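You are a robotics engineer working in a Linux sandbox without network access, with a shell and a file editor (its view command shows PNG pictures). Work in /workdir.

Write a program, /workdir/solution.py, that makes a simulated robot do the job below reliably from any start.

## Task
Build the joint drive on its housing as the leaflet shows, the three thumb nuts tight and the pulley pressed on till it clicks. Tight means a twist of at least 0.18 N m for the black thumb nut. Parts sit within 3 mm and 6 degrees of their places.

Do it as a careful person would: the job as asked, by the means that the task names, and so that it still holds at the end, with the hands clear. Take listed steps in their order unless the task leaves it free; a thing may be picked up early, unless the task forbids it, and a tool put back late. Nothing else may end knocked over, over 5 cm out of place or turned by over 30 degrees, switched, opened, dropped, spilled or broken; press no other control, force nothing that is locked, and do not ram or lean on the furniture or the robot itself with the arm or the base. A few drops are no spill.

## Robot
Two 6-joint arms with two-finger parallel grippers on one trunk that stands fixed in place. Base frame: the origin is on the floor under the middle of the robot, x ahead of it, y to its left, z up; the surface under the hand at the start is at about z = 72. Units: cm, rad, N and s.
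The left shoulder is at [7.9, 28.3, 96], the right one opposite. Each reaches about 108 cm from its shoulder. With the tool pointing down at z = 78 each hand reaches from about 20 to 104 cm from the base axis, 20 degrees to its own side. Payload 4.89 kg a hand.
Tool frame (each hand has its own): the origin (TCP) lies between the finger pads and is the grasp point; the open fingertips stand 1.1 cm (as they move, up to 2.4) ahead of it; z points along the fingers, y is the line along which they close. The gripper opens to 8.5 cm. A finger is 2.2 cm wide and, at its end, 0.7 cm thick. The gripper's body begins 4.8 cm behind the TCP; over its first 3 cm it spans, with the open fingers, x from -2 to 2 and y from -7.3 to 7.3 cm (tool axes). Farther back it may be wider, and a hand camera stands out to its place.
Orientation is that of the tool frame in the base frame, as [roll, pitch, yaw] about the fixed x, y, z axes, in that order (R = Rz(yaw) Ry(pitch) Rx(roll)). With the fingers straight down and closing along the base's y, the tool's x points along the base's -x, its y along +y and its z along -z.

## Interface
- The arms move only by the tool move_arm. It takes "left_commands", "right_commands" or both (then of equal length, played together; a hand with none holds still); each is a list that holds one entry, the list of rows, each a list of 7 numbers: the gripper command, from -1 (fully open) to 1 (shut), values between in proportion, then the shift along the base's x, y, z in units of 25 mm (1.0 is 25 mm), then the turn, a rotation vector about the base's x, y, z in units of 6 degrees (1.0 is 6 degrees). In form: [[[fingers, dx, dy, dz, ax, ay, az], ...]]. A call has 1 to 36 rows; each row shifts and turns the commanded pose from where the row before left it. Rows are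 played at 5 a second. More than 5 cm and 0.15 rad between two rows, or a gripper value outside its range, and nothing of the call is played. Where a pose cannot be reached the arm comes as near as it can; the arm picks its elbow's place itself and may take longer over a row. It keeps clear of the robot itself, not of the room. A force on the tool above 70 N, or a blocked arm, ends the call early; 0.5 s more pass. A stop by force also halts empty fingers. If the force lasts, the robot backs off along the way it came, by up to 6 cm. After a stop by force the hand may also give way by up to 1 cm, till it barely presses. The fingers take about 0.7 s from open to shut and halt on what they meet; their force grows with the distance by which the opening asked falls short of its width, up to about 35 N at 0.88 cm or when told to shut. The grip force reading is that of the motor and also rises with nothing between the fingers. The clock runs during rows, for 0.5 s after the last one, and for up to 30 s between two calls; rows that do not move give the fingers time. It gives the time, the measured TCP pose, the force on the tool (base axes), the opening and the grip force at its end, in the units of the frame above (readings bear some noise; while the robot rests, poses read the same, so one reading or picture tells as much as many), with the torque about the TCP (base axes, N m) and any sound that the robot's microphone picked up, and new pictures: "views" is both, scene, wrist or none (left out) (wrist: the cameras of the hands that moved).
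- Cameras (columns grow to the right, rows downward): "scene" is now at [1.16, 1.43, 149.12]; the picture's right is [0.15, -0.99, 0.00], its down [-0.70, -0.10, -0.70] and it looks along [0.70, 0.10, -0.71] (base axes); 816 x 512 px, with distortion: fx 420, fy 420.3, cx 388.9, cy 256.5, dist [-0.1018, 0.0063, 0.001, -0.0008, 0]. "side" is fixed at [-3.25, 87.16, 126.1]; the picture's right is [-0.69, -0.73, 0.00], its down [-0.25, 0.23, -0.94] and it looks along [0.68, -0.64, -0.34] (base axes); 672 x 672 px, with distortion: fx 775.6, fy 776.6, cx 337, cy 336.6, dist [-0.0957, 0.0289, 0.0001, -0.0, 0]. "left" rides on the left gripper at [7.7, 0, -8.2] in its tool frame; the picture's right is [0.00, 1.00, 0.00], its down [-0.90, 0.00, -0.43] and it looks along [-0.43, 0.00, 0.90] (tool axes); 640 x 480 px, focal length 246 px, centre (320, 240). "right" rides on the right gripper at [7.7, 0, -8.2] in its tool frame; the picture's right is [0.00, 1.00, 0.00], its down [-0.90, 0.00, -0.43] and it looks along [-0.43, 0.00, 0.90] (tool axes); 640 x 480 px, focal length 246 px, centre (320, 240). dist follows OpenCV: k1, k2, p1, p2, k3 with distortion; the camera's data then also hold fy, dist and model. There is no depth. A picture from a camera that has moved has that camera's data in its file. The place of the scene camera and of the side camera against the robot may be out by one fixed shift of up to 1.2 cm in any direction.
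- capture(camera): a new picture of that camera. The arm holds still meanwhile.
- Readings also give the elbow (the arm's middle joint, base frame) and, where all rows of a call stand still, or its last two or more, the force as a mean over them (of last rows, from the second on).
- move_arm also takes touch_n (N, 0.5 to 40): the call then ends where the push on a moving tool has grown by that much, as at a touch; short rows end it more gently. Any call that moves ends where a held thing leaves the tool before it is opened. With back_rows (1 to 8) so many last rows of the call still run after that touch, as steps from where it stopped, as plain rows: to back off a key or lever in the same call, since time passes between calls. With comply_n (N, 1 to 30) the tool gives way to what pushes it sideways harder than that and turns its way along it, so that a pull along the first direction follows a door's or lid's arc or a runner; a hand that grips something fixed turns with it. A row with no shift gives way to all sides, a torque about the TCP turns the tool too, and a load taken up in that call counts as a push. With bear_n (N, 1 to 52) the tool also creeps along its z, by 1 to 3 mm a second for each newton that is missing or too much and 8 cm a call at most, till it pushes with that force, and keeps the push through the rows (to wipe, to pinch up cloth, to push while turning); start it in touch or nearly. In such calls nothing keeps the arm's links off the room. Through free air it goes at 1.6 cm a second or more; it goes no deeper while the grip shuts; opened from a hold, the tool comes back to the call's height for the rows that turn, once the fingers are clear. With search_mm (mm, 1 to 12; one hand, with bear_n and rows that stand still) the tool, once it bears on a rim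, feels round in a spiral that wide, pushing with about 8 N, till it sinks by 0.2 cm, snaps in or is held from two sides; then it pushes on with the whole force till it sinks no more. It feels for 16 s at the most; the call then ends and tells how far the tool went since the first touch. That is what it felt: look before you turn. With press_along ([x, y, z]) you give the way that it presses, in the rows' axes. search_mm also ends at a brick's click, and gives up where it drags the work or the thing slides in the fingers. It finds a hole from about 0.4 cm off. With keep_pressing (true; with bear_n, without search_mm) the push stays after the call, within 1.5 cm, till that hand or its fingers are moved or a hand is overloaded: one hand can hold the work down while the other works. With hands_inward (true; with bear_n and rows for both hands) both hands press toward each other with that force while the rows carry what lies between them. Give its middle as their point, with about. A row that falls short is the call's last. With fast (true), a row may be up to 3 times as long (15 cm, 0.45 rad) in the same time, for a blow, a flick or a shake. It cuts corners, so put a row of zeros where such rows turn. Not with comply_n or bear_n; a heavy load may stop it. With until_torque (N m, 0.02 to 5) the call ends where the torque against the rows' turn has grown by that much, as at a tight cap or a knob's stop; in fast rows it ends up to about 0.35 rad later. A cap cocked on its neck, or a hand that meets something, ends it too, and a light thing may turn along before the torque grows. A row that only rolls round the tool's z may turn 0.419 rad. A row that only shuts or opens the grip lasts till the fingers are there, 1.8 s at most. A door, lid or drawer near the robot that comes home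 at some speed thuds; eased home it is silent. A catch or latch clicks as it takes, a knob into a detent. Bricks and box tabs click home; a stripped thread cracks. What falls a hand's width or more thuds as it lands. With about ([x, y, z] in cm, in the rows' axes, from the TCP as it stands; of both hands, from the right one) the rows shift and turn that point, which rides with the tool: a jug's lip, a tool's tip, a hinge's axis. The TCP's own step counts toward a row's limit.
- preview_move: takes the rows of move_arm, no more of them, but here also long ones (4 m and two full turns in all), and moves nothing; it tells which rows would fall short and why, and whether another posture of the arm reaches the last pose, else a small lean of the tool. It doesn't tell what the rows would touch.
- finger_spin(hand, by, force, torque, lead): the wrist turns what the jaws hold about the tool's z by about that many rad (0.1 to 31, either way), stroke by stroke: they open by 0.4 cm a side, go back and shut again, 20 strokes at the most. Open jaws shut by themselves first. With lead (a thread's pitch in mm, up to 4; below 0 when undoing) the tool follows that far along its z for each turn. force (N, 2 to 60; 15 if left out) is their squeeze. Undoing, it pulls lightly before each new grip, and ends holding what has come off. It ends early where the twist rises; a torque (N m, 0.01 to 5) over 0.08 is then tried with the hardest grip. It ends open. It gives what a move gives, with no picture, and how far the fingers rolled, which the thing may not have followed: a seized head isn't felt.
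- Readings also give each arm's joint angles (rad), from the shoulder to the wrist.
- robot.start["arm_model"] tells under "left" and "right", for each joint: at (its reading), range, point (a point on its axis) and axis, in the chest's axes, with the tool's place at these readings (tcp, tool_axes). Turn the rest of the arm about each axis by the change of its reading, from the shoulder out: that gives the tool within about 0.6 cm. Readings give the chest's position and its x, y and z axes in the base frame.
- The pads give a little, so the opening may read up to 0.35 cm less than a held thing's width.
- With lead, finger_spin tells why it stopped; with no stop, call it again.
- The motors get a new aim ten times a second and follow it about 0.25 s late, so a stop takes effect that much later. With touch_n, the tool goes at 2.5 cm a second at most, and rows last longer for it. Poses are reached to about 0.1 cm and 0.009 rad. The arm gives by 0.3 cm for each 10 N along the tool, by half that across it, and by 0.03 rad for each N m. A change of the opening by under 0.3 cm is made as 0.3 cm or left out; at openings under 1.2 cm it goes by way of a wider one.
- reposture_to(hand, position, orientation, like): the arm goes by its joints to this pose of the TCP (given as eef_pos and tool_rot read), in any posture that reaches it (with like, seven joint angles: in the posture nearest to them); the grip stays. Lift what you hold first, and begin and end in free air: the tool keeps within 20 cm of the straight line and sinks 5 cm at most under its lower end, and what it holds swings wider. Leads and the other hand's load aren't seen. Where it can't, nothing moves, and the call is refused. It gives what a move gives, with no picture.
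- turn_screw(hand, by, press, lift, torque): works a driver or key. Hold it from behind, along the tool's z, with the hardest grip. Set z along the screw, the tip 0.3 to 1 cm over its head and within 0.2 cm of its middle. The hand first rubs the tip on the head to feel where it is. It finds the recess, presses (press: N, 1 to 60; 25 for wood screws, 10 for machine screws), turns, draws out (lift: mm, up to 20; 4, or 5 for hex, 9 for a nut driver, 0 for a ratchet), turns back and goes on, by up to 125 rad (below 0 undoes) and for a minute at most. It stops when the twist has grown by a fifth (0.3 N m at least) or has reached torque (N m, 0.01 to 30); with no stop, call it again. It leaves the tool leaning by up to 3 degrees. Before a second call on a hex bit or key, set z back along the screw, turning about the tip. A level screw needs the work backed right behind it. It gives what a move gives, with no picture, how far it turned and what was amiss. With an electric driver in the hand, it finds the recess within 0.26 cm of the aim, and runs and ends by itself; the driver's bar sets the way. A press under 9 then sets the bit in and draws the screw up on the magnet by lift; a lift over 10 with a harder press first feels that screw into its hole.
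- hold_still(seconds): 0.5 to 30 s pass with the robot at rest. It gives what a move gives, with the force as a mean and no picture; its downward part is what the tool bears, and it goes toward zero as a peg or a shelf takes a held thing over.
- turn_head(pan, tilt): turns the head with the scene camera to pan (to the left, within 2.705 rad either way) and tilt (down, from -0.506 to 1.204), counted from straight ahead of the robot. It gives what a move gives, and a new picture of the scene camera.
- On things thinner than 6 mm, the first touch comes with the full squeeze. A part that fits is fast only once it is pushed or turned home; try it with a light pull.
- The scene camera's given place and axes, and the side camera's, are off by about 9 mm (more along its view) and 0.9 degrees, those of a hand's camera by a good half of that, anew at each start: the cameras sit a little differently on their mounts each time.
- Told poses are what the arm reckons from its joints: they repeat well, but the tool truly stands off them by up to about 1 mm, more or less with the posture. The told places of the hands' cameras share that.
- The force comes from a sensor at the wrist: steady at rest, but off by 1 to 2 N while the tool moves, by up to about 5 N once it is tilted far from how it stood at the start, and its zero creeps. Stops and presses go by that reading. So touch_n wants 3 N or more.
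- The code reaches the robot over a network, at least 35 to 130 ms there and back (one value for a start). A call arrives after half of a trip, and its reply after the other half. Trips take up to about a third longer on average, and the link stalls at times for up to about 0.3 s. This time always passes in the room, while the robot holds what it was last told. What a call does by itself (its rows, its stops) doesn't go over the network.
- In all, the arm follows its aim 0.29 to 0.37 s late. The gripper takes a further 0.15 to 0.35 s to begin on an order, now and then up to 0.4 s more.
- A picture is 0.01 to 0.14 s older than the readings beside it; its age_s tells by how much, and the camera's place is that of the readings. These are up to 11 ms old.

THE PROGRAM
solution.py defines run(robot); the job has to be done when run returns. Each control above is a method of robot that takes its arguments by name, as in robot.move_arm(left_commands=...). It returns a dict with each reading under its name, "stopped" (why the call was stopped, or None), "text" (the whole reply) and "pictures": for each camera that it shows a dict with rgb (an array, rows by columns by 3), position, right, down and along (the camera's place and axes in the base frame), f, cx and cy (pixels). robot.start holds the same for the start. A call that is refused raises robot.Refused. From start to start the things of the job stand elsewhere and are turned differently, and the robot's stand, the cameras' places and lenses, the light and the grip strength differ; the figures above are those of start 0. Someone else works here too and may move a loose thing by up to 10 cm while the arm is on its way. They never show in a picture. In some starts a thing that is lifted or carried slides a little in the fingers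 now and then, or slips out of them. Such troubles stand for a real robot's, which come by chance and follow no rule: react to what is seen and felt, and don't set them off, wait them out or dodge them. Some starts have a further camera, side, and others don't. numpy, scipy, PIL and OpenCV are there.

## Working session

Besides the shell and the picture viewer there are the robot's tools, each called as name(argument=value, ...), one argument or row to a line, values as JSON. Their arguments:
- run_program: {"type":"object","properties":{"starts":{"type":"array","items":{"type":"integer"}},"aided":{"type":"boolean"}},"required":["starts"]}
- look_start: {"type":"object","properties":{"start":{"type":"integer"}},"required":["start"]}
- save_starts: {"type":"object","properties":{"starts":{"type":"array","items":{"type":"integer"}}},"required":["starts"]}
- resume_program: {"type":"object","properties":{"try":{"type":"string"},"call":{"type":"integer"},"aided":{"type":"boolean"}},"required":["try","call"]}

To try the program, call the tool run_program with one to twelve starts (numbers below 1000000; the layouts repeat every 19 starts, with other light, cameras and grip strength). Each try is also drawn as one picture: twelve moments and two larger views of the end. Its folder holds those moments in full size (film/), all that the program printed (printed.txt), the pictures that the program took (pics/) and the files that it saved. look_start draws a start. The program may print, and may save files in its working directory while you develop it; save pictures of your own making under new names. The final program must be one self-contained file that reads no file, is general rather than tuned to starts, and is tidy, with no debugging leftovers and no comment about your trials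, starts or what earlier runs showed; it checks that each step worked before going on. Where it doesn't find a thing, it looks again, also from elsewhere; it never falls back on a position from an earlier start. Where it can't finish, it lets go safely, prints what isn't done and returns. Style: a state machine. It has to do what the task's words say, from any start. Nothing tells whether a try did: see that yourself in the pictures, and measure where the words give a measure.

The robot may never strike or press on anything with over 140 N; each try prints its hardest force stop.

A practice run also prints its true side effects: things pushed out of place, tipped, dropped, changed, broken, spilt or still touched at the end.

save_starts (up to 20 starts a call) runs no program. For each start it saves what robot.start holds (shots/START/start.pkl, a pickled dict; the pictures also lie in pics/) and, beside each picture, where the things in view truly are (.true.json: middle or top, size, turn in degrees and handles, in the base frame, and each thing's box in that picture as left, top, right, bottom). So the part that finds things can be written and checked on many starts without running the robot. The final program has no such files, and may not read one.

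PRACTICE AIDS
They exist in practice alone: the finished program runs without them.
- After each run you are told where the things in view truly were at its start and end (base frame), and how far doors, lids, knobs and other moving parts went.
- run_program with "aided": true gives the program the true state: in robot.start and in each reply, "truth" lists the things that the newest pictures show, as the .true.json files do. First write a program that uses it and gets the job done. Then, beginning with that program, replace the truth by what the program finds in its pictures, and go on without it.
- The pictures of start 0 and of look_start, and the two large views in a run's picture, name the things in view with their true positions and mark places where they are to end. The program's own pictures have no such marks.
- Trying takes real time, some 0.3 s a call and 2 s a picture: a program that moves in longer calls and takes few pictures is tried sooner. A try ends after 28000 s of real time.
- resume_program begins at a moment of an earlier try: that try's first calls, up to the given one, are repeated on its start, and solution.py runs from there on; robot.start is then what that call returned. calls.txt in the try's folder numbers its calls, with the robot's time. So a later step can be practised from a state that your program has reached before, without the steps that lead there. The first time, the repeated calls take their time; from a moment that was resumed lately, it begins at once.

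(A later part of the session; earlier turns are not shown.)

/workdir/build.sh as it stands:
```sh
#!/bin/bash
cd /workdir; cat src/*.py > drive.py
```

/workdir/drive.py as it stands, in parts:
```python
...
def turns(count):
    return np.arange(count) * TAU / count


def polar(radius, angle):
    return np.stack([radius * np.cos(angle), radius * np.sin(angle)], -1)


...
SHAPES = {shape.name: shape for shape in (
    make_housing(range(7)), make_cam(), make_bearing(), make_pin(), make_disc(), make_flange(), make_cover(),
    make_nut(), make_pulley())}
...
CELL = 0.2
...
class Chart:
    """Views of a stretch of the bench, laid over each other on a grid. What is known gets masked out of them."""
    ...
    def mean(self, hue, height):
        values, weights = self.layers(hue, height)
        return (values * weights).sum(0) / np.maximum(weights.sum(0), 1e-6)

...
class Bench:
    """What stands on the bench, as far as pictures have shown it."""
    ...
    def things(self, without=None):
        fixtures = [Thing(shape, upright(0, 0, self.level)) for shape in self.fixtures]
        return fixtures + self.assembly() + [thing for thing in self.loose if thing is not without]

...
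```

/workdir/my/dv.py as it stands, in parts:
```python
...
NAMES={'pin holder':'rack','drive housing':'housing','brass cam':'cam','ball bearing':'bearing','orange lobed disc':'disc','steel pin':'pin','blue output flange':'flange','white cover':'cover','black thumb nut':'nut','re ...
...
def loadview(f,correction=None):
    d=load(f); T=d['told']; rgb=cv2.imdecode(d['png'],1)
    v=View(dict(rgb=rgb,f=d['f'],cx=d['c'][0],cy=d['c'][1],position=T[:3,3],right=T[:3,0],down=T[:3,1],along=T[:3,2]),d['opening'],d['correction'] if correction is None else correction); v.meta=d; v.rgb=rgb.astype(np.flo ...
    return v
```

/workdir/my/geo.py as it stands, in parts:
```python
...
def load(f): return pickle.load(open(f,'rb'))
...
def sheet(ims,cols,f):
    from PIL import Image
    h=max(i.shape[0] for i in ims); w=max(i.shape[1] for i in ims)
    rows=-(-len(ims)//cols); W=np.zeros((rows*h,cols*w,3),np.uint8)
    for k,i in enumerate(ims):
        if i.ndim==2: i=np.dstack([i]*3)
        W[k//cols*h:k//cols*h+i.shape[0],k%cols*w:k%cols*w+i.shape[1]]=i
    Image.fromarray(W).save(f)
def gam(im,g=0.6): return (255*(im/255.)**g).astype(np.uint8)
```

```bash
cd /workdir; cat my/dv.py my/v3.py my/v1.py devrun.py; cat my/geo.py | head -60
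```

```text
import sys; sys.path.insert(0,'/workdir'); sys.path.insert(0,'/workdir/my')
from drive import *
from geo import load, sheet, gam
import time, glob, pickle, os
np.set_printoptions(precision=3,suppress=True,linewidth=200)
NAMES={'pin holder':'rack','drive housing':'housing','brass cam':'cam','ball bearing':'bearing','orange lobed disc':'disc','steel pin':'pin','blue output flange':'flange','white cover':'cover','black thumb nut':'nut','red pulley':'pulley','leaflet':'leaflet'}
def overlay(view,items,size=500,half=None,g=.75,centre=None):
    """items: list of (shape,pose,others)"""
    E=[view.match(s,p,o,1.5)+(view.edges(s,p,o)[1],) for s,p,o in items]
    px=np.concatenate([e[4] for e in E]) if len(E) else np.zeros((0,2))
    if len(px)==0: px=np.array([[220,140],[420,340.]])
    c=(px.min(0)+px.max(0))/2 if centre is None else np.array(centre,float); half=half or max(np.ptp(px,axis=0).max()/2*1.15+6,18); k=size/2/half
    M=np.array([[k,0,size/2-k*c[0]],[0,k,size/2-k*c[1]]])
    im=gam(np.clip(cv2.warpAffine(view.rgb,M,(size,size),flags=cv2.INTER_CUBIC),0,255),g).copy()
    for pts,f,n,w,p in E:
        for a,b,ww in zip(p,f,w):
            ok=ww>.4 and np.linalg.norm(a-b)<.9
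            cv2.circle(im,tuple(np.round((M@[*a,1])*16).astype(int)),20,(0,255,0) if ok else (255,0,255),-1,cv2.LINE_AA,4)
    return im
def label(im,t):
    im=im.copy(); cv2.putText(im,t,(3,14),0,.45,(0,0,0),3); cv2.putText(im,t,(3,14),0,.45,(255,255,0),1); return im
def desc(P): return '%.3f %.3f %.3f yaw %.1f tilt %.1f'%(*P[:3,3],math.degrees(yaw_of(P)),math.degrees(tilt_of(P)))
def loadview(f,correction=None):
    d=load(f); T=d['told']; rgb=cv2.imdecode(d['png'],1)
    v=View(dict(rgb=rgb,f=d['f'],cx=d['c'][0],cy=d['c'][1],position=T[:3,3],right=T[:3,0],down=T[:3,1],along=T[:3,2]),d['opening'],d['correction'] if correction is None else correction); v.meta=d; v.rgb=rgb.astype(np.float32); v.file=f
    return v
from dv import *
cal=load('my/cal019.pkl'); ims=[]; errs={}
for d in cal:
    views=[loadview(f,cal[d][h][0] if len(sys.argv)<2 else None) for h in cal[d] for f in sorted(glob.glob(f'{d}/*survey_{h}*'))]
    T=load(d+'/things.pkl'); DEBUG.clear()
    t0=time.time(); b=Bench(); b.level=72.05; ch=Chart(views,b.level,(40,-62),(116,62)); b.map_fixtures(ch); b.recognise(ch,LOOKS)
    print(d,'%.1fs'%(time.time()-t0),{n:sum(t.shape.name==n for t in b.loose) for n in LOOKS})
    for n,spot,th,sc in DEBUG:
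        c=[t for t in T if NAMES[t['name']]==n]; 
        if n=='pulley' and not c: errs.setdefault(n,[]).append((0,sc,0)); continue
        t=min(c,key=lambda t:np.linalg.norm(t['centre'][:2]-th.pose[:2,3])); e=np.linalg.norm(t['centre'][:2]-th.pose[:2,3])
        if e>(2 if n in('cover','housing') else .5): print('   false',n,spot,th.pose[:2,3],'%.2f e%.2f'%(sc,e))
        else: errs.setdefault(n,[]).append((e,sc,math.degrees(wrap(yaw_of(th.pose)-math.radians(t['yaw']),th.shape.symmetry)) if th.shape.symmetry else 0))
    im=np.full((330,480,3),255,np.uint8); P=lambda p:(int(240-p[1]*3.8),int(330-(p[0]-40)*3.8))
    for th in b.things():
        for c in th.shape.columns: cv2.circle(im,P(apply(th.pose,[*c[:2],0])),int(c[2]*3.8),(int(c[4]*9),0,0),1)
    g=ch.cells[::10,::10].reshape(-1,2)
    for p in g[b.inset(g)>0]: cv2.circle(im,P(p),0,(0,200,0))
    ims.append(im)
for n,e in errs.items():
    e=np.array(e); print(n,len(e),'err max %.2f'%e[:,0].max(),'score min %.2f med %.2f'%(e[:,1].min(),np.median(e[:,1])),'yaw',e[:,2].round(0) if n!='pin' else np.sort(e[:,1])[:8])
sheet(ims,4,'my/a.png')
from dv import *
# calibrate both arms in the 019 runs
hs=SHAPES['housing']; out={}
for d in sorted(glob.glob('runs/019_*')):
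    T=load(d+'/things.pkl'); c=[t for t in T if t['name']=='drive housing'][0]; out[d]={}
    for h in('left','right'):
        t0=time.time(); views=[loadview(f) for f in sorted(glob.glob(f'{d}/*calib_{h}*'))]; poses=[]; sc=[]
        for v in views:
            P=sweep(v,hs,poses[-1] if poses else upright(*c['centre'][:2],72),2,period=0 if poses else TAU); f=refine([v],hs,P,(2,2,1,.02,.02,.3)); poses.append(f.pose); sc.append(f.score)
        C,H,e=calibrate(views,poses); out[d][h]=(C,H)
        print(d[-7:],h,np.array(sc),C[:3,3],np.degrees(Rotation.from_matrix(C[:3,:3]).as_rotvec()),desc(H),c['yaw'],'%.3f %.1fs'%(e,time.time()-t0))
pickle.dump(out,open('my/cal019.pkl','wb'))
"""Development harness: logs every call and keeps the views."""
import pickle, time, numpy as np
np.set_printoptions(precision=3,suppress=True,linewidth=220)
class Logged:
    def __init__(s,robot,verbose=True):
        s.r=robot; s.start=robot.start; s.Refused=robot.Refused; s.n=0; s.truth=robot.start.get('truth'); s.verbose=verbose; s.last=robot.start
    def __getattr__(s,name):
        def f(**k):
            o=getattr(s.r,name)(**k); s.n+=1
            if o.get('truth'): s.truth=o['truth']
            if 't' in o:
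                s.last=o
                h=k.get('hand') or ('left' if 'left_commands' in k else 'right' if 'right_commands' in k else getattr(s,'h','right')); s.h=h
                extra=[l for l in o['text'].split('\n') if not l.startswith(('left_','right_','chest','head','t:','left joints','right joints'))]
                opts={a:b for a,b in k.items() if not a.endswith('_commands') and a!='hand'}
                rows=k.get(h+'_commands'); 
                if s.verbose: print(f"  #{s.n} t{o['t']} {name[:6]} {h[0]} n{len(rows[0]) if rows else ''} {opts or ''}",o[h+'_eef_pos'],'yaw %.1f'%((np.degrees(o[h+'_tool_rot'][2])+360)%360-180),'F',o[h+'_contact_force'],'T',o[h+'_ft_torque'],'w',o[h+'_opening'],o[h+'_finger_force'],' | '.join(e.replace("the force on the tool changed by as much as was asked; the commanded pose now lies on the row's line, as far along as the tool got",'TOUCH') for e in extra),flush=True)
            elif name=='capture': s.taken=o.get('taken')
            return o
        return f
def keep(view,name,**extra):
    import cv2
    ok,png=cv2.imencode('.png',view.rgb.astype(np.uint8))
    pickle.dump(dict(png=png,told=view.told,f=view.focal,c=view.centre,opening=view.opening,correction=np.linalg.inv(view.told)@view.camera,**extra),open(name+'.vw','wb'))
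import numpy as np, cv2, pickle, json
def rays(p, uv):
    uv=np.asarray(uv,float).reshape(-1,1,2)
    K=np.array([[p['f'],0,p['cx']],[0,p.get('fy',p['f']),p['cy']],[0,0,1]])
    n=cv2.undistortPoints(uv,K,np.array(p.get('dist',np.zeros(5)),float)).reshape(-1,2)
    return n[:,:1]*np.array(p['right'])+n[:,1:]*np.array(p['down'])+np.array(p['along'])
def onz(p,uv,z):
    d=rays(p,uv); o=np.array(p['position'])
    return o+d*((z-o[2])/d[:,2:3])
def tri(ps,uvs):
    A=np.zeros((3,3));b=np.zeros(3)
    for p,uv in zip(ps,uvs):
        d=rays(p,[uv])[0]; d/=np.linalg.norm(d); M=np.eye(3)-np.outer(d,d); A+=M; b+=M@np.array(p['position'])
    return np.linalg.solve(A,b)
def proj(p,X):
    X=np.asarray(X,float).reshape(-1,3)-np.array(p['position'])
    z=X@np.array(p['along']); x=X@np.array(p['right'])/z; y=X@np.array(p['down'])/z
    if 'dist' in p:
        k1,k2,p1,p2,k3=p['dist']; r2=x*x+y*y; g=1+k1*r2+k2*r2**2+k3*r2**3
        x,y=x*g+2*p1*x*y+p2*(r2+2*x*x), y*g+p1*(r2+2*y*y)+2*p2*x*y
    return np.c_[p['cx']+p['f']*x,p['cy']+p.get('fy',p['f'])*y]
def load(f): return pickle.load(open(f,'rb'))
def ortho(p,c,z,half,res=0.02):
    n=int(2*half/res); g=(np.arange(n)-(n-1)/2)*res
    Y,X=np.meshgrid(c[1]-g,c[0]-g)
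    uv=proj(p,np.c_[X.ravel(),Y.ravel(),np.full(n*n,z)]).astype(np.float32).reshape(n,n,2)
    return cv2.remap(p['rgb'],uv[...,0],uv[...,1],cv2.INTER_CUBIC)
def crop(p,t,half,size,flip=True):
    u,v=proj(p,t)[0]
    im=cv2.getRectSubPix(p['rgb'],(2*half,2*half),(float(u),float(v)))
    im=cv2.resize(im,(size,size),interpolation=cv2.INTER_CUBIC)
    return im[::-1,::-1] if flip else im
def sheet(ims,cols,f):
    from PIL import Image
    h=max(i.shape[0] for i in ims); w=max(i.shape[1] for i in ims)
    rows=-(-len(ims)//cols); W=np.zeros((rows*h,cols*w,3),np.uint8)
    for k,i in enumerate(ims):
        if i.ndim==2: i=np.dstack([i]*3)
        W[k//cols*h:k//cols*h+i.shape[0],k%cols*w:k%cols*w+i.shape[1]]=i
    Image.fromarray(W).save(f)
def gam(im,g=0.6): return (255*(im/255.)**g).astype(np.uint8)
```

```bash
cd /workdir; cat exp1.py; cat solution.py; ls runs; ls runs/019_start19 | head -60
```

```text
import sys; sys.path.insert(0,'/workdir')
from drive_old import *
from devrun import *
def desc(P): return '%.3f %.3f %.3f yaw %.1f tilt %.1f'%(*P[:3,3],math.degrees(yaw_of(P)),math.degrees(tilt_of(P)))
GR=dict(cam=(1.92,.2),bearing=(3.2,.2),pin=(1.0,1.4),disc=(5.4,1.6),flange=(2.4,1.5),cover=(3.8,.7),nut=(2.4,.9),pulley=(3.6,.15))
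NAMES={'pin holder':'rack','drive housing':'housing','brass cam':'cam','ball bearing':'bearing','orange lobed disc':'disc','steel pin':'pin','blue output flange':'flange','white cover':'cover','black thumb nut':'nut','red pulley':'pulley'}
class X:
    def __init__(s,robot):
        s.R=Logged(robot); s.arms={h:Arm(s.R,h) for h in('left','right')}; s.k=0; s.built=[]; s.holes=list(range(7))
    def save(s,tag):
        pickle.dump(dict(H=s.H,built=[(a.name,b) for a,b in s.built],holes=s.holes,arms={h:(a.correction,a.table,a.aim,a.asked_opening) for h,a in s.arms.items()},held=getattr(s,'held',None)),open(f'state_{tag}.pkl','wb')); print('STATE',tag,'after call',s.R.n)
    def restore(s,f):
        d=pickle.load(open(f,'rb')); s.H=d['H']; s.built=[(SHAPES[a],b) for a,b in d['built']]; s.holes=d['holes']; s.held=d['held']
        for h,a in s.arms.items(): a.correction,a.table,a.aim,a.asked_opening=d['arms'][h]
    def look(s,a,tag,**k):
        v=a.look(); s.k+=1; keep(v,f'{s.k:03d}_{tag}',truth=s.R.truth,table=a.table,H=getattr(s,'H',None),built=[(x.name,y) for x,y in s.built],**k); return v
    def travel(s,a,st,opening=None):
        z=max(a.table+15,st[2]); here=a.stance
        a.move(np.r_[here[:2],max(z,here[2]),here[3:]],np.r_[st[:2],z,st[3:]],opening=opening,rest=1); a.move(st,rest=1)
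    def calib(s,a,c):
        hs=SHAPES['housing']; views=[];poses=[]; hd=a.posture([*c,86,0,0])[0]
        for yaw,lean,back in [(0,0,1),(1.3,0,1),(-1.3,0,1),(0,.7,2)]:
            yaw+=hd
            st=np.r_[np.array(c)-polar(back,yaw),86,yaw,lean]
            a.move(st,rest=1); v=s.look(a,'calib')
            P=sweep(v,hs,poses[-1] if poses else upright(*c,72),2,turning=not poses); f=refine([v],hs,P,(2,2,1,.02,.02,.3)); print(desc(f.pose),f.score,f.count)
            views.append(v);poses.append(f.pose)
        a.correction,s.H,e=calibrate(views,poses); a.table=s.H[2,3]; print('calib',a.correction[:3,3],desc(s.H),e)
    def pick(s,a,name,c,yaw,rel=None,off=0):
        sh=SHAPES[name]; w,tip=GR[name]
        for _ in range(3):
            s.travel(a,np.r_[c,a.table+sh.height+4.2,yaw,0],opening=w+1.8)
            v=s.look(a,'hover_'+name,guess=c)
            cand=[np.array(t['centre'][:2]) for t in s.R.truth or [] if NAMES.get(t['name'])==name and t['centre'][2]<75]
            if not cand: break
            n=min(cand,key=lambda p:np.linalg.norm(p-c))
            if np.linalg.norm(n-c)<1.4: break
            print('moved',n); c=n
        f=refine([v],sh,sweep(v,sh,upright(*c,a.table),1.5),(1,1,0,0,0,.3 if sh.symmetry else 0)); print('found',name,desc(f.pose),f.score,f.count)
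        if rel is not None: yaw+=wrap(yaw_of(f.pose)+rel-yaw,sh.symmetry)
        st=np.r_[f.pose[:2,3]+polar(off,yaw),a.table+tip+tip_reach(w),yaw,0]
        a.move(np.r_[st[:2],a.table+sh.height+3.2,st[3:]],rest=1); a.move(st,step=.5,touch_n=5)
        v=s.look(a,'around_'+name,P=f.pose)
        g=refine([v],sh,f.pose,(1,1,0,0,0,.3 if sh.symmetry else 0)); print('around',name,desc(g.pose),g.score,g.count)
        a.set_fingers(0)
        rel=inv(v.tool)@(g.pose if name=='pin' else f.pose); rel[1,3]=0; s.held=rel; print('in hand expected',rel[:3,3])
        a.move(a.shifted(dz=3),step=1.5,rest=1)
        v=s.look(a,'held_'+name,held=rel)
        g=refine([v],sh,v.tool@rel,(1,1,0,0,0,.3 if sh.symmetry else 0)); r=inv(v.tool)@g.pose; print('held',name,r[:3,3],math.degrees(yaw_of(inv(rel)@r)),g.score,g.count)
        if name!='pin': s.held=r
    def stance_for(s,target,yaw=None):
        held=s.held.copy()
        if yaw is not None:
            st=np.r_[0,0,0,yaw,0]; st[:3]=target[:3,3]-apply(tool_frame(st),held[:3,3]); return st
        st=np.r_[0,0,0,yaw_of(target)-yaw_of(tool_frame([0,0,0,0,0])@held),0]; st[:3]=target[:3,3]-apply(tool_frame(st),held[:3,3]); return st
    def hover(s,a,name,seat,above,yaw=None):
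        sh=SHAPES[name]
        st=s.stance_for(s.H@seat,yaw); st[2]+=above; s.travel(a,st)
        v=s.look(a,'align_'+name,held=s.held)
        oth=[(x,s.H@y) for x,y in s.built]+[(sh,v.tool@s.held)]
        f=refine([v],make_housing(s.holes),s.H,(1,1,.02,0,0,.2),oth); print('housing',desc(f.pose),f.score,f.count); s.H=f.pose; s.H[2,3]=a.table
        g=refine([v],sh,v.tool@s.held,(1,1,0,0,0,.3 if sh.symmetry else 0)); r=inv(v.tool)@g.pose; print('held',name,r[:3,3],math.degrees(yaw_of(inv(s.held)@r)),g.score,g.count)
        st=s.stance_for(s.H@seat,yaw); a.move(st+[0,0,above-.3,0,0],rest=1); print('seat stance',st)
        return st
    def leave(s,a,name,seat,gap=.8):
        a.set_fingers(GR[name][0]+gap); a.move(a.shifted(dz=5),step=1.5,rest=1)
        v=s.look(a,'check_'+name,seat=seat)
        g=refine([v],SHAPES[name],s.H@seat,(.5,.5,0,0,0,.3 if SHAPES[name].symmetry else 0),[(x,s.H@y) for x,y in s.built]); print('placed',name,desc(inv(s.H)@g.pose),g.score,g.count)
        s.built.append((SHAPES[name],seat))
        print([ (NAMES.get(t['name']),t['centre'],t['yaw'],t['tilt'],t['foot_top_z']) for t in s.R.truth or [] if NAMES.get(t['name']) in (name,'housing') and t['centre'][2]>76])
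def _m(f): setattr(X,f.__name__,f); return f
@_m
def where(s,name,on=False):
    return [t for t in s.R.truth or [] if NAMES.get(t['name'])==name and (t['centre'][2]>76.7)==on]
@_m
def park(s,a):
    sg=1 if a.name=='left' else -1
    if abs(a.stance[1]-sg*45)>1: s.travel(a,np.r_[52,sg*45,100,0,0])
@_m
def use(s,h):
    s.park(s.arms['left' if h=='right' else 'right']); return s.arms[h]
@_m
def probe(s,a,st,above,offs,n=6,below=.3):
    vb=s.R.verbose; s.R.verbose=False
    for dx,dy,dw in offs:
        d=np.r_[upright(0,0,0,st[3])[:2,:2]@[dx,dy],0,math.radians(dw),0]
        a.move(st+d+[0,0,above,0,0],rest=1); r=a.move(st+d-[0,0,below,0,0],step=.2,touch_n=n)
        print('probe',dx,dy,dw,'-> height %.2f'%(a.pose[2,3]-st[2]),'side',upright(0,0,0,-st[3])[:2,:2]@(a.pose[:2,3]-st[:2]),'F',a.read('contact_force'),'touch' if r else '',flush=True)
        a.move(np.r_[a.stance[:2],st[2]+above,a.stance[3:]],step=.6)
    s.R.verbose=vb
@_m
def fetch(s,a,name,c,yaw,seat,above,pyaw=None,**k):
    for _ in range(3):
        s.pick(a,name,c,yaw,**k)
        st=s.hover(a,name,seat,above,pyaw)
        if a.opening>.5: return st
        s.R.capture(camera='scene'); print('LOST',[(t['centre'],t['tilt']) for t in s.where(name)])
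        if name=='pin': return None
        c=min((np.array(t['centre'][:2]) for t in s.where(name)),key=lambda p:np.linalg.norm(p-c))
@_m
def insert(s,a,st,n=6,tol=.15,below=.3):
    a.move(st-[0,0,below,0,0],step=.2,touch_n=n)
    h=a.pose[2,3]-st[2]; print('INSERT height %.2f'%h)
    if h>tol:
        a.move(rest=3,bear_n=10,search_mm=3); h=a.pose[2,3]-st[2]; print('SEARCH height %.2f'%h)
    return h
@_m
def seat_turn(s,seat,sym,want,period=TAU):
    n=round(TAU/sym)
    k=min(range(n),key=lambda k:abs(wrap(s.stance_for(s.H@seat@upright(0,0,0,k*sym))[3]-want,period))+.01*abs(wrap(s.stance_for(s.H@seat@upright(0,0,0,k*sym))[3])))
    return seat@upright(0,0,0,k*sym)
@_m
def rolls(s,a,by,pitch=0.1,**k):
    n=math.ceil(abs(by)/.4); st=a.stance
    return a.play([tool_frame(st+np.array([0,0,-pitch*by/TAU,-by,0])*(i+1)/n) for i in range(n)],k)
@_m
def tr(s,n=('nut','housing'),cam='right'):
    s.R.capture(camera=cam); print([(t['centre'],t['yaw'],t['tilt'],t['foot_top_z']) for t in s.R.truth if NAMES.get(t['name']) in n and t['centre'][2]>76])
import sys; sys.path.insert(0,'/workdir')
from exp1 import *
def run(robot):
    s=X(robot); s.R.verbose=False; T=[]
    def add():
        for t in s.R.truth or []:
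            if not any(u['name']==t['name'] and np.linalg.norm(np.array(u['centre'])-t['centre'])<.3 for u in T): T.append(t)
    for h,sg in (('left',1),('right',-1)):
        a=s.arms[h]
        for x,y in ((66,33),(66,11),(86,11),(86,33)):
            a.move([x,sg*y,98,0,0],rest=1); s.look(a,'survey_'+h); add()
        a.move([52,sg*45,100,0,0])
    c=np.array([t for t in T if t['name']=='drive housing'][0]['centre'][:2])
    for h,sg in (('left',1),('right',-1)):
        a=s.arms[h]; d=np.linalg.norm(c-a.base[:2]); cc=a.base[:2]+(c-a.base[:2])*min(1,89/d); hd=a.posture([*cc,86,0,0])[0]
        for yaw,lean,back in [(0,0,1),(1.3,0,1),(-1.3,0,1),(0,.7,2)]:
            yaw+=hd; st=np.r_[cc-polar(back,yaw),86,yaw,lean]
            s.travel(a,st); s.look(a,'calib_'+h)
        a.move(np.r_[a.stance[:2],90,hd,0])
        seen={}
        for t in T:
            k=NAMES.get(t['name']); p=np.array(t['centre'][:2])
            if k in (None,'housing','rack') or (p[1]>0)!=(sg>0) or seen.get(k,0)>=1+(k=='pin'): continue
            for dy in (0,1.2,-1.2):
                yaw=a.posture([*p,86,0,0])[0]+dy; q=p+polar(7.7,yaw)
                st=np.r_[q,85 if np.linalg.norm(q-c)<14 else 79,yaw,0]
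                if a.reaches(st) and q[0]<86: break
            else: continue
            seen[k]=seen.get(k,0)+1
            s.travel(a,st); s.look(a,f'top_{k}_{h}',guess=p)
        s.park(a)
    pickle.dump(T,open('things.pkl','wb')); print('done',s.R.last['t'])
002_start0
003_start0
004_start0
005_start10
005_start16
005_start3
005_start8
006_start16
007_start16
008_start16
009_start16
010_start16
011_start16
012_start16
013_start16
014_start16
015_start16
016_start16
017_start16
018_start16
019_start19
019_start20
019_start23
019_start25
019_start27
019_start30
019_start34
019_start36
001_survey_left.vw
002_survey_left.vw
003_survey_left.vw
004_survey_left.vw
005_survey_right.vw
006_survey_right.vw
007_survey_right.vw
008_survey_right.vw
009_calib_left.vw
010_calib_left.vw
011_calib_left.vw
012_calib_left.vw
013_top_pin_left.vw
014_top_pin_left.vw
015_calib_right.vw
016_calib_right.vw
017_calib_right.vw
018_calib_right.vw
019_top_bearing_right.vw
020_top_disc_right.vw
021_top_nut_right.vw
calls.txt
film
film.png
pics
printed.txt
solution.py
things.pkl
```

View /workdir/start0/pics/000_scene.png

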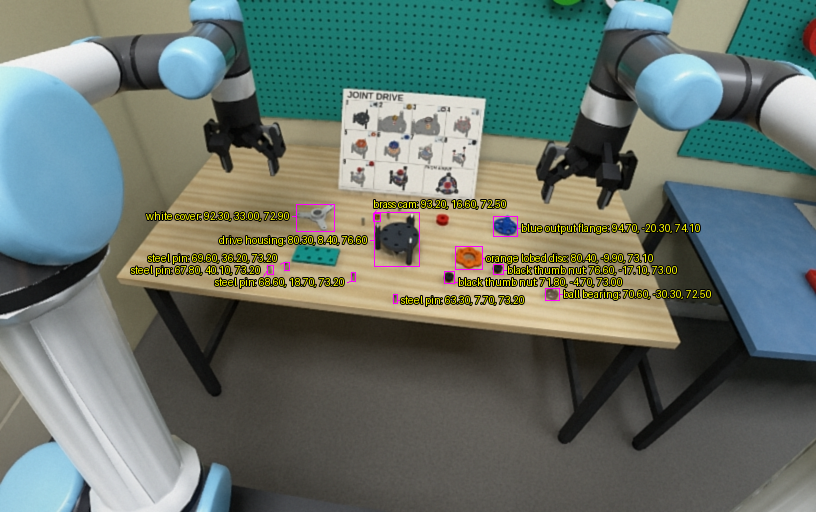

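```bash
cd /workdir; cat > my/v4.py <<'E'
from dv import *
d=sys.argv[1]
ims=[gam(loadview(f).rgb,.9) for f in sorted(glob.glob(f'{d}/*survey*'))]
sheet([cv2.resize(i,None,fx=.75,fy=.75,interpolation=cv2.INTER_AREA) for i in ims],4,'my/a.png')
E
python3 my/v4.py runs/019_start19
```

```text
(no output)
```

View /workdir/my/a.png

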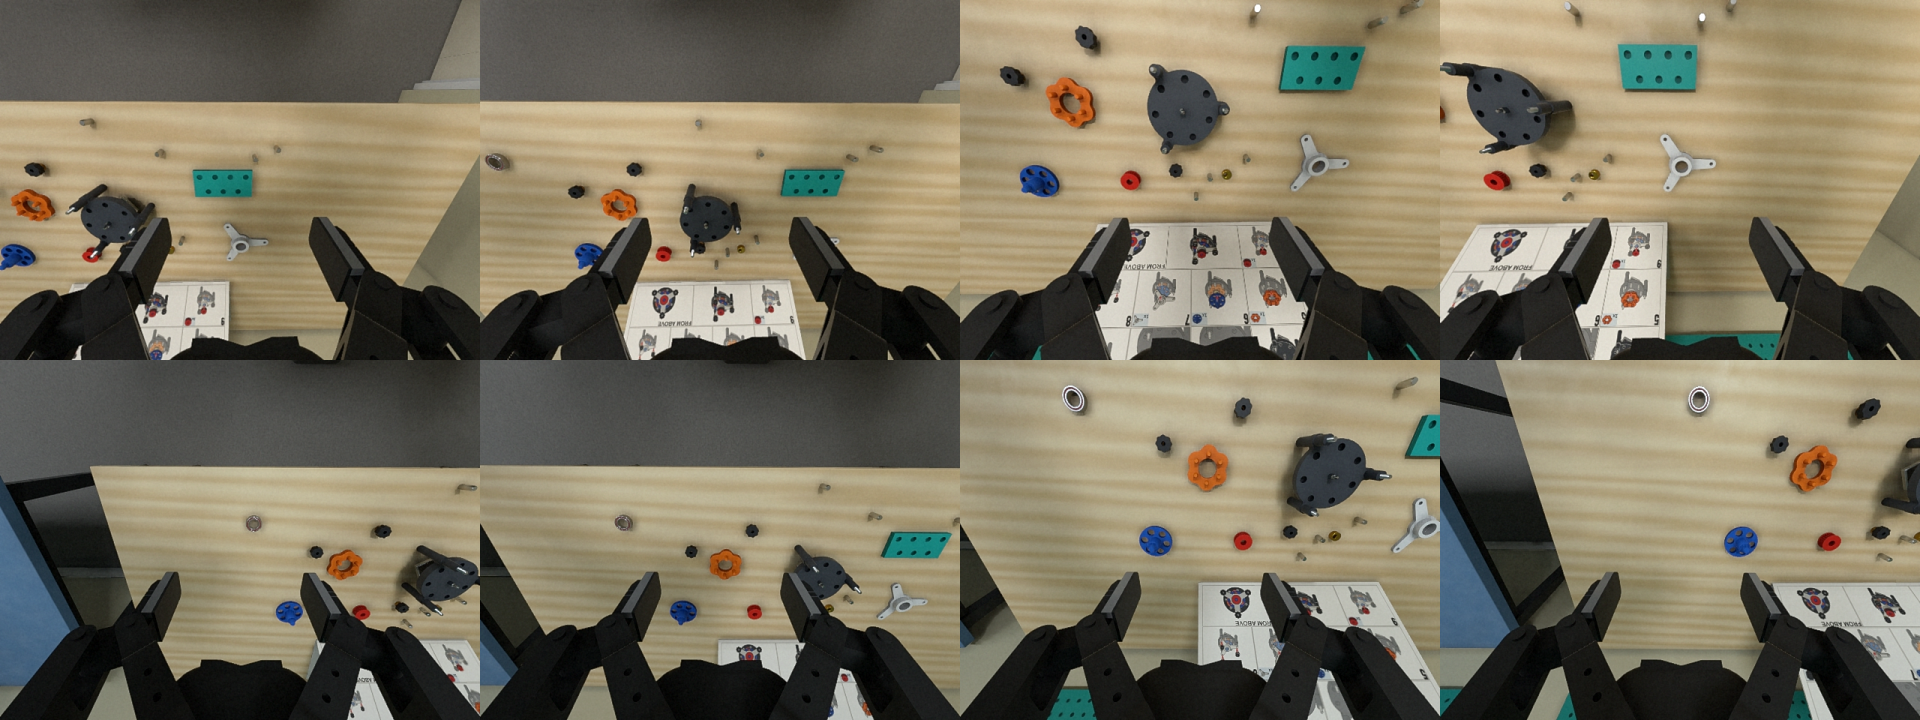

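```bash
cd /workdir; ./build.sh; cat > my/v5.py <<'E'
from dv import *
cal=load('my/cal019.pkl'); ims=[]
for d in list(cal)[int(sys.argv[1]):][:2]:
    views=[loadview(f,cal[d][h][0]) for h in cal[d] for f in sorted(glob.glob(f'{d}/*survey_{h}*'))]
    T=load(d+'/things.pkl')
    b=Bench(); b.level=72.05; ch=Chart(views,b.level,(46,-56),(120,56))
    for hue,h in (('odd',0.4),('odd',2.2),('wood',0)):
        m=(ch.mean(hue,h)*255).astype(np.uint8); m=np.dstack([m]*3).copy()
        for t in T:
            if t['name']=='steel pin':
                i=((np.array(t['centre'][:2])-ch.cells[0,0])/CELL).round().astype(int); cv2.circle(m,(int(i[1]),int(i[0])),12,(0,255,0))
        ims.append(m[::-1,::-1])
sheet(ims,3,'my/a.png')
E
python3 my/v5.py 0
```

```text
(no output)
```

View /workdir/my/a.png

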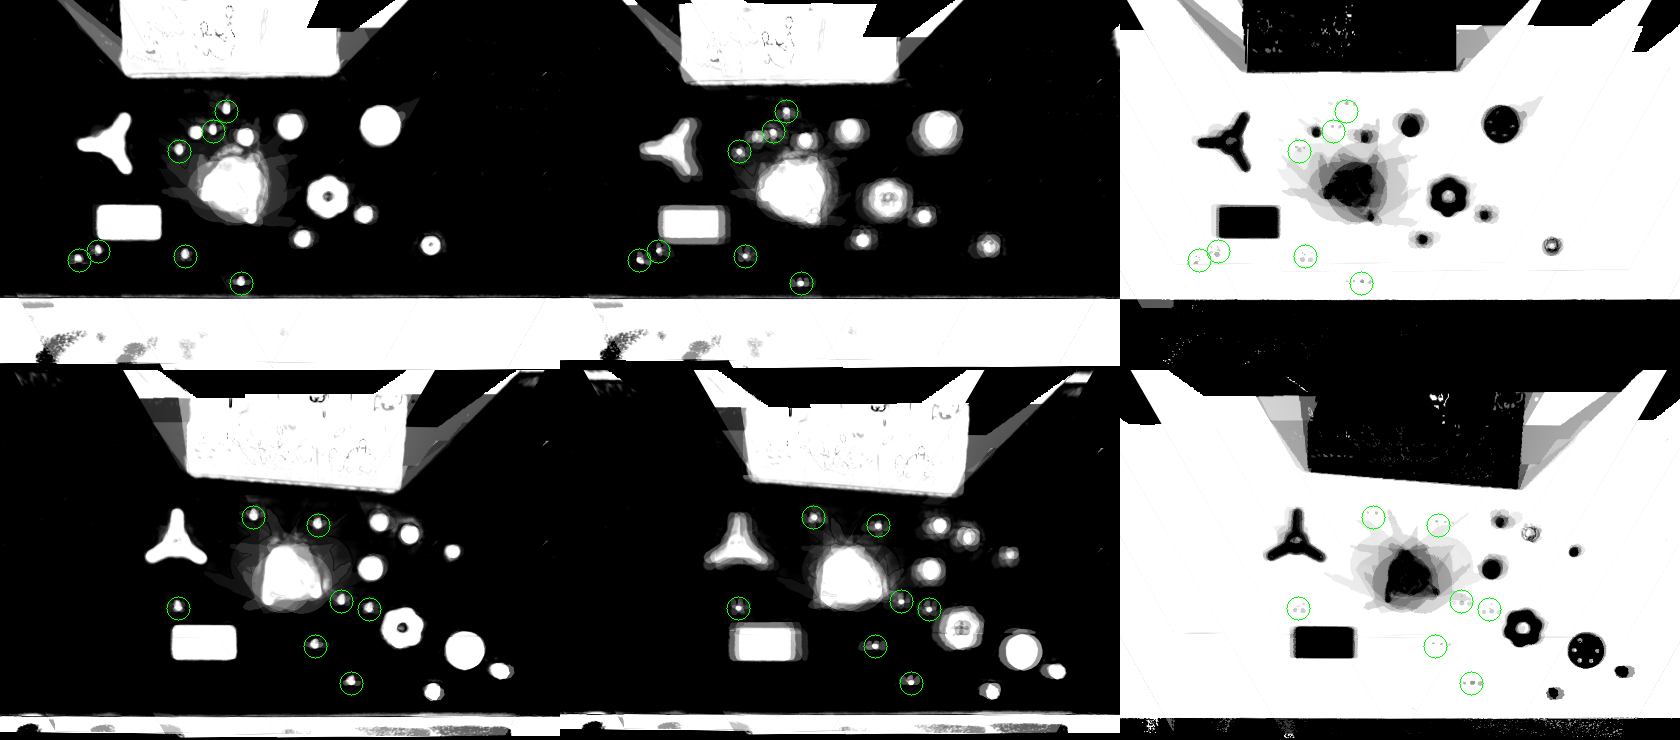

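```bash
cd /workdir; cat > my/l1.py <<'E'
from dv import *
L=load('my/layouts.pkl'); print(type(L), list(L)[:3] if isinstance(L,dict) else len(L))
B=np.array([[6,42],[6,-42]])
for k,T in (L.items() if isinstance(L,dict) else enumerate(L)):
    h=[t for t in T if t['name']=='drive housing'][0]; c=np.array(h['centre'][:2])
    ring=c+polar(5.7,turns(24)); d=np.linalg.norm(ring[:,None]-B,axis=2).min(1).max()
    far=sorted([(round(np.linalg.norm(np.array(t['centre'][:2])-B,axis=1).min()),NAMES[t['name']]) for t in T if NAMES[t['name']] not in('leaflet','rack','housing')])[::-1]
    near=min(np.linalg.norm(np.array(t['centre'][:2])-c)-SHAPES[NAMES[t['name']]].radius for t in T if NAMES[t['name']] not in('leaflet','rack','housing'))
    print(k,c,np.linalg.norm(B-c,axis=1).round(),'ring %.0f near %.1f'%(d,near),[f for f in far if f[0]>89])
E
python3 my/l1.py; ls runs/01[0-8]*/*.vw runs/00[789]*/*.vw | sed 's/runs.//; s/_start16//; s/.vw//' | tr '\n' ' '
```

```text
<class 'dict'> [0, 1, 2]
0 [80.3  8.4] [82. 90.] ring 87 near 10.6 [(97, 'pin'), (93, 'nut'), (92, 'pin'), (91, 'flange'), (91, 'cam')]
1 [76.9 -1.6] [83. 82.] ring 87 near 10.8 [(92, 'pin')]
2 [ 74.6 -10.5] [86. 75.] ring 81 near 10.9 [(92, 'disc')]
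3 [70.1 -7.2] [81. 73.] ring 79 near 10.6 [(99, 'flange'), (95, 'nut'), (95, 'cam'), (93, 'nut'), (91, 'cover'), (90, 'pin')]
4 [81.7  5.5] [84. 89.] ring 90 near 9.5 [(98, 'nut'), (92, 'pin'), (91, 'disc')]
5 [74.9 10. ] [76. 86.] ring 82 near 9.4 [(91, 'nut')]
6 [ 82.6 -15.3] [96. 81.] ring 87 near 13.6 []
7 [76.7  4.3] [80. 85.] ring 86 near 8.5 [(93, 'nut')]
8 [94.1  7.2] [ 95. 101.] ring 100 near 10.6 [(92, 'flange'), (91, 'pin'), (91, 'nut')]
9 [76.1  7.8] [78. 86.] ring 84 near 11.1 [(99, 'pin'), (95, 'disc')]
10 [64.9 -6.1] [76. 69.] ring 75 near 10.9 [(96, 'pin'), (93, 'disc'), (91, 'bearing')]
11 [71.5 16.8] [70. 88.] ring 76 near 10.1 []
12 [82.3  5.3] [85. 90.] ring 90 near 10.3 [(90, 'nut')]
13 [77.9  7.6] [80. 87.] ring 85 near 8.7 []
14 [82.4 -1.2] [88. 87.] ring 92 near 10.0 [(96, 'disc')]
15 [73.6 -4.7] [82. 77.] ring 83 near 11.1 [(93, 'nut'), (90, 'pin')]
16 [80.8 -1.4] [86. 85.] ring 91 near 10.2 []
17 [77.1  5.8] [80. 86.] ring 85 near 10.1 [(93, 'bearing'), (90, 'nut')]
18 [79.9  5. ] [83. 88.] ring 88 near 8.1 [(95, 'bearing'), (93, 'pin'), (90, 'nut')]
007/001_hover_cam 007/002_hover_cam 007/003_around_cam 007/004_held_cam 007/005_align_cam 007/006_check_cam 007/007_hover_bearing 007/008_around_bearing 007/009_held_bearing 007/010_align_bearing 007/011_check_bearing 007/012_hover_pin 007/013_around_pin 007/014_held_pin 007/015_align_pin 007/016_check_pin 007/017_hover_pin 007/018_around_pin 007/019_held_pin 007/020_align_pin 007/021_check_pin 007/022_grip_back 007/023_grip_side 008/001_align_cam 008/002_check_cam 008/003_hover_bearing 008/004_around_bearing 008/005_held_bearing 008/006_align_bearing 008/007_check_bearing 008/008_hover_pin 008/009_around_pin 008/010_held_pin 008/011_align_pin 008/012_check_pin 008/013_hover_pin 008/014_around_pin 008/015_held_pin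 008/016_align_pin 008/017_check_pin 008/018_hover_pin 008/019_around_pin 008/020_held_pin 008/021_align_pin 008/022_check_pin 008/023_hover_pin 008/024_around_pin 008/025_held_pin 008/026_align_pin 008/027_check_pin 008/028_hover_pin 008/029_around_pin 008/030_held_pin 008/031_align_pin 008/032_check_pin 009/001_hover_pin 009/002_around_pin 009/003_held_pin 009/004_align_pin 009/005_check_pin 009/006_hover_pin 009/007_around_pin 009/008_held_pin 009/009_align_pin 009/010_hover_pin 009/011_around_pin 009/012_held_pin 009/013_align_pin 009/014_hover_pin 009/015_around_pin 009/016_held_pin 009/017_align_pin 010/001_hover_pin 010/002_around_pin 010/003_held_pin 010/004_align_pin 010/005_check_pin 010/006_hover_pin 010/007_around_pin 010/008_held_pin 010/009_align_pin 010/010_check_pin 010/011_hover_pin 010/012_around_pin 010/013_held_pin 010/014_align_pin 010/015_check_pin 010/016_hover_pin 010/017_around_pin 010/018_held_pin 010/019_align_pin 010/020_check_pin 010/021_calib 010/022_calib 010/023_calib 010/024_calib 010/025_hover_pin 010/026_around_pin 010/027_held_pin 010/028_align_pin 010/029_check_pin 010/030_hover_pin 010/031_around_pin 010/032_held_pin 010/033_align_pin 010/034_hover_disc 011/001_hover_disc 011/002_around_disc 011/003_held_disc 011/004_align_disc 011/005_check_disc 011/006_hover_flange 011/007_around_flange 011/008_held_flange 011/009_align_flange 011/010_check_flange 011/011_hover_cover 011/012_around_cover 011/013_held_cover 011/014_align_cover 012/001_check_cover 012/002_hover_nut 012/003_around_nut 012/004_held_nut 012/005_align_nut 014/001_hover_nut 014/002_around_nut 014/003_held_nut 014/004_align_nut 015/001_hover_pulley 015/002_around_pulley 015/003_held_pulley 015/004_align_pulley 015/005_check_pulley 016/001_hover_nut 016/002_around_nut 016/003_held_nut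 016/004_align_nut 016/005_over_nut 016/006_holder 016/007_over_nut 018/001_over_nut 018/002_hover_pulley 018/003_around_pulley 018/004_held_pulley 018/005_align_pulley 018/006_check_pulley 
```

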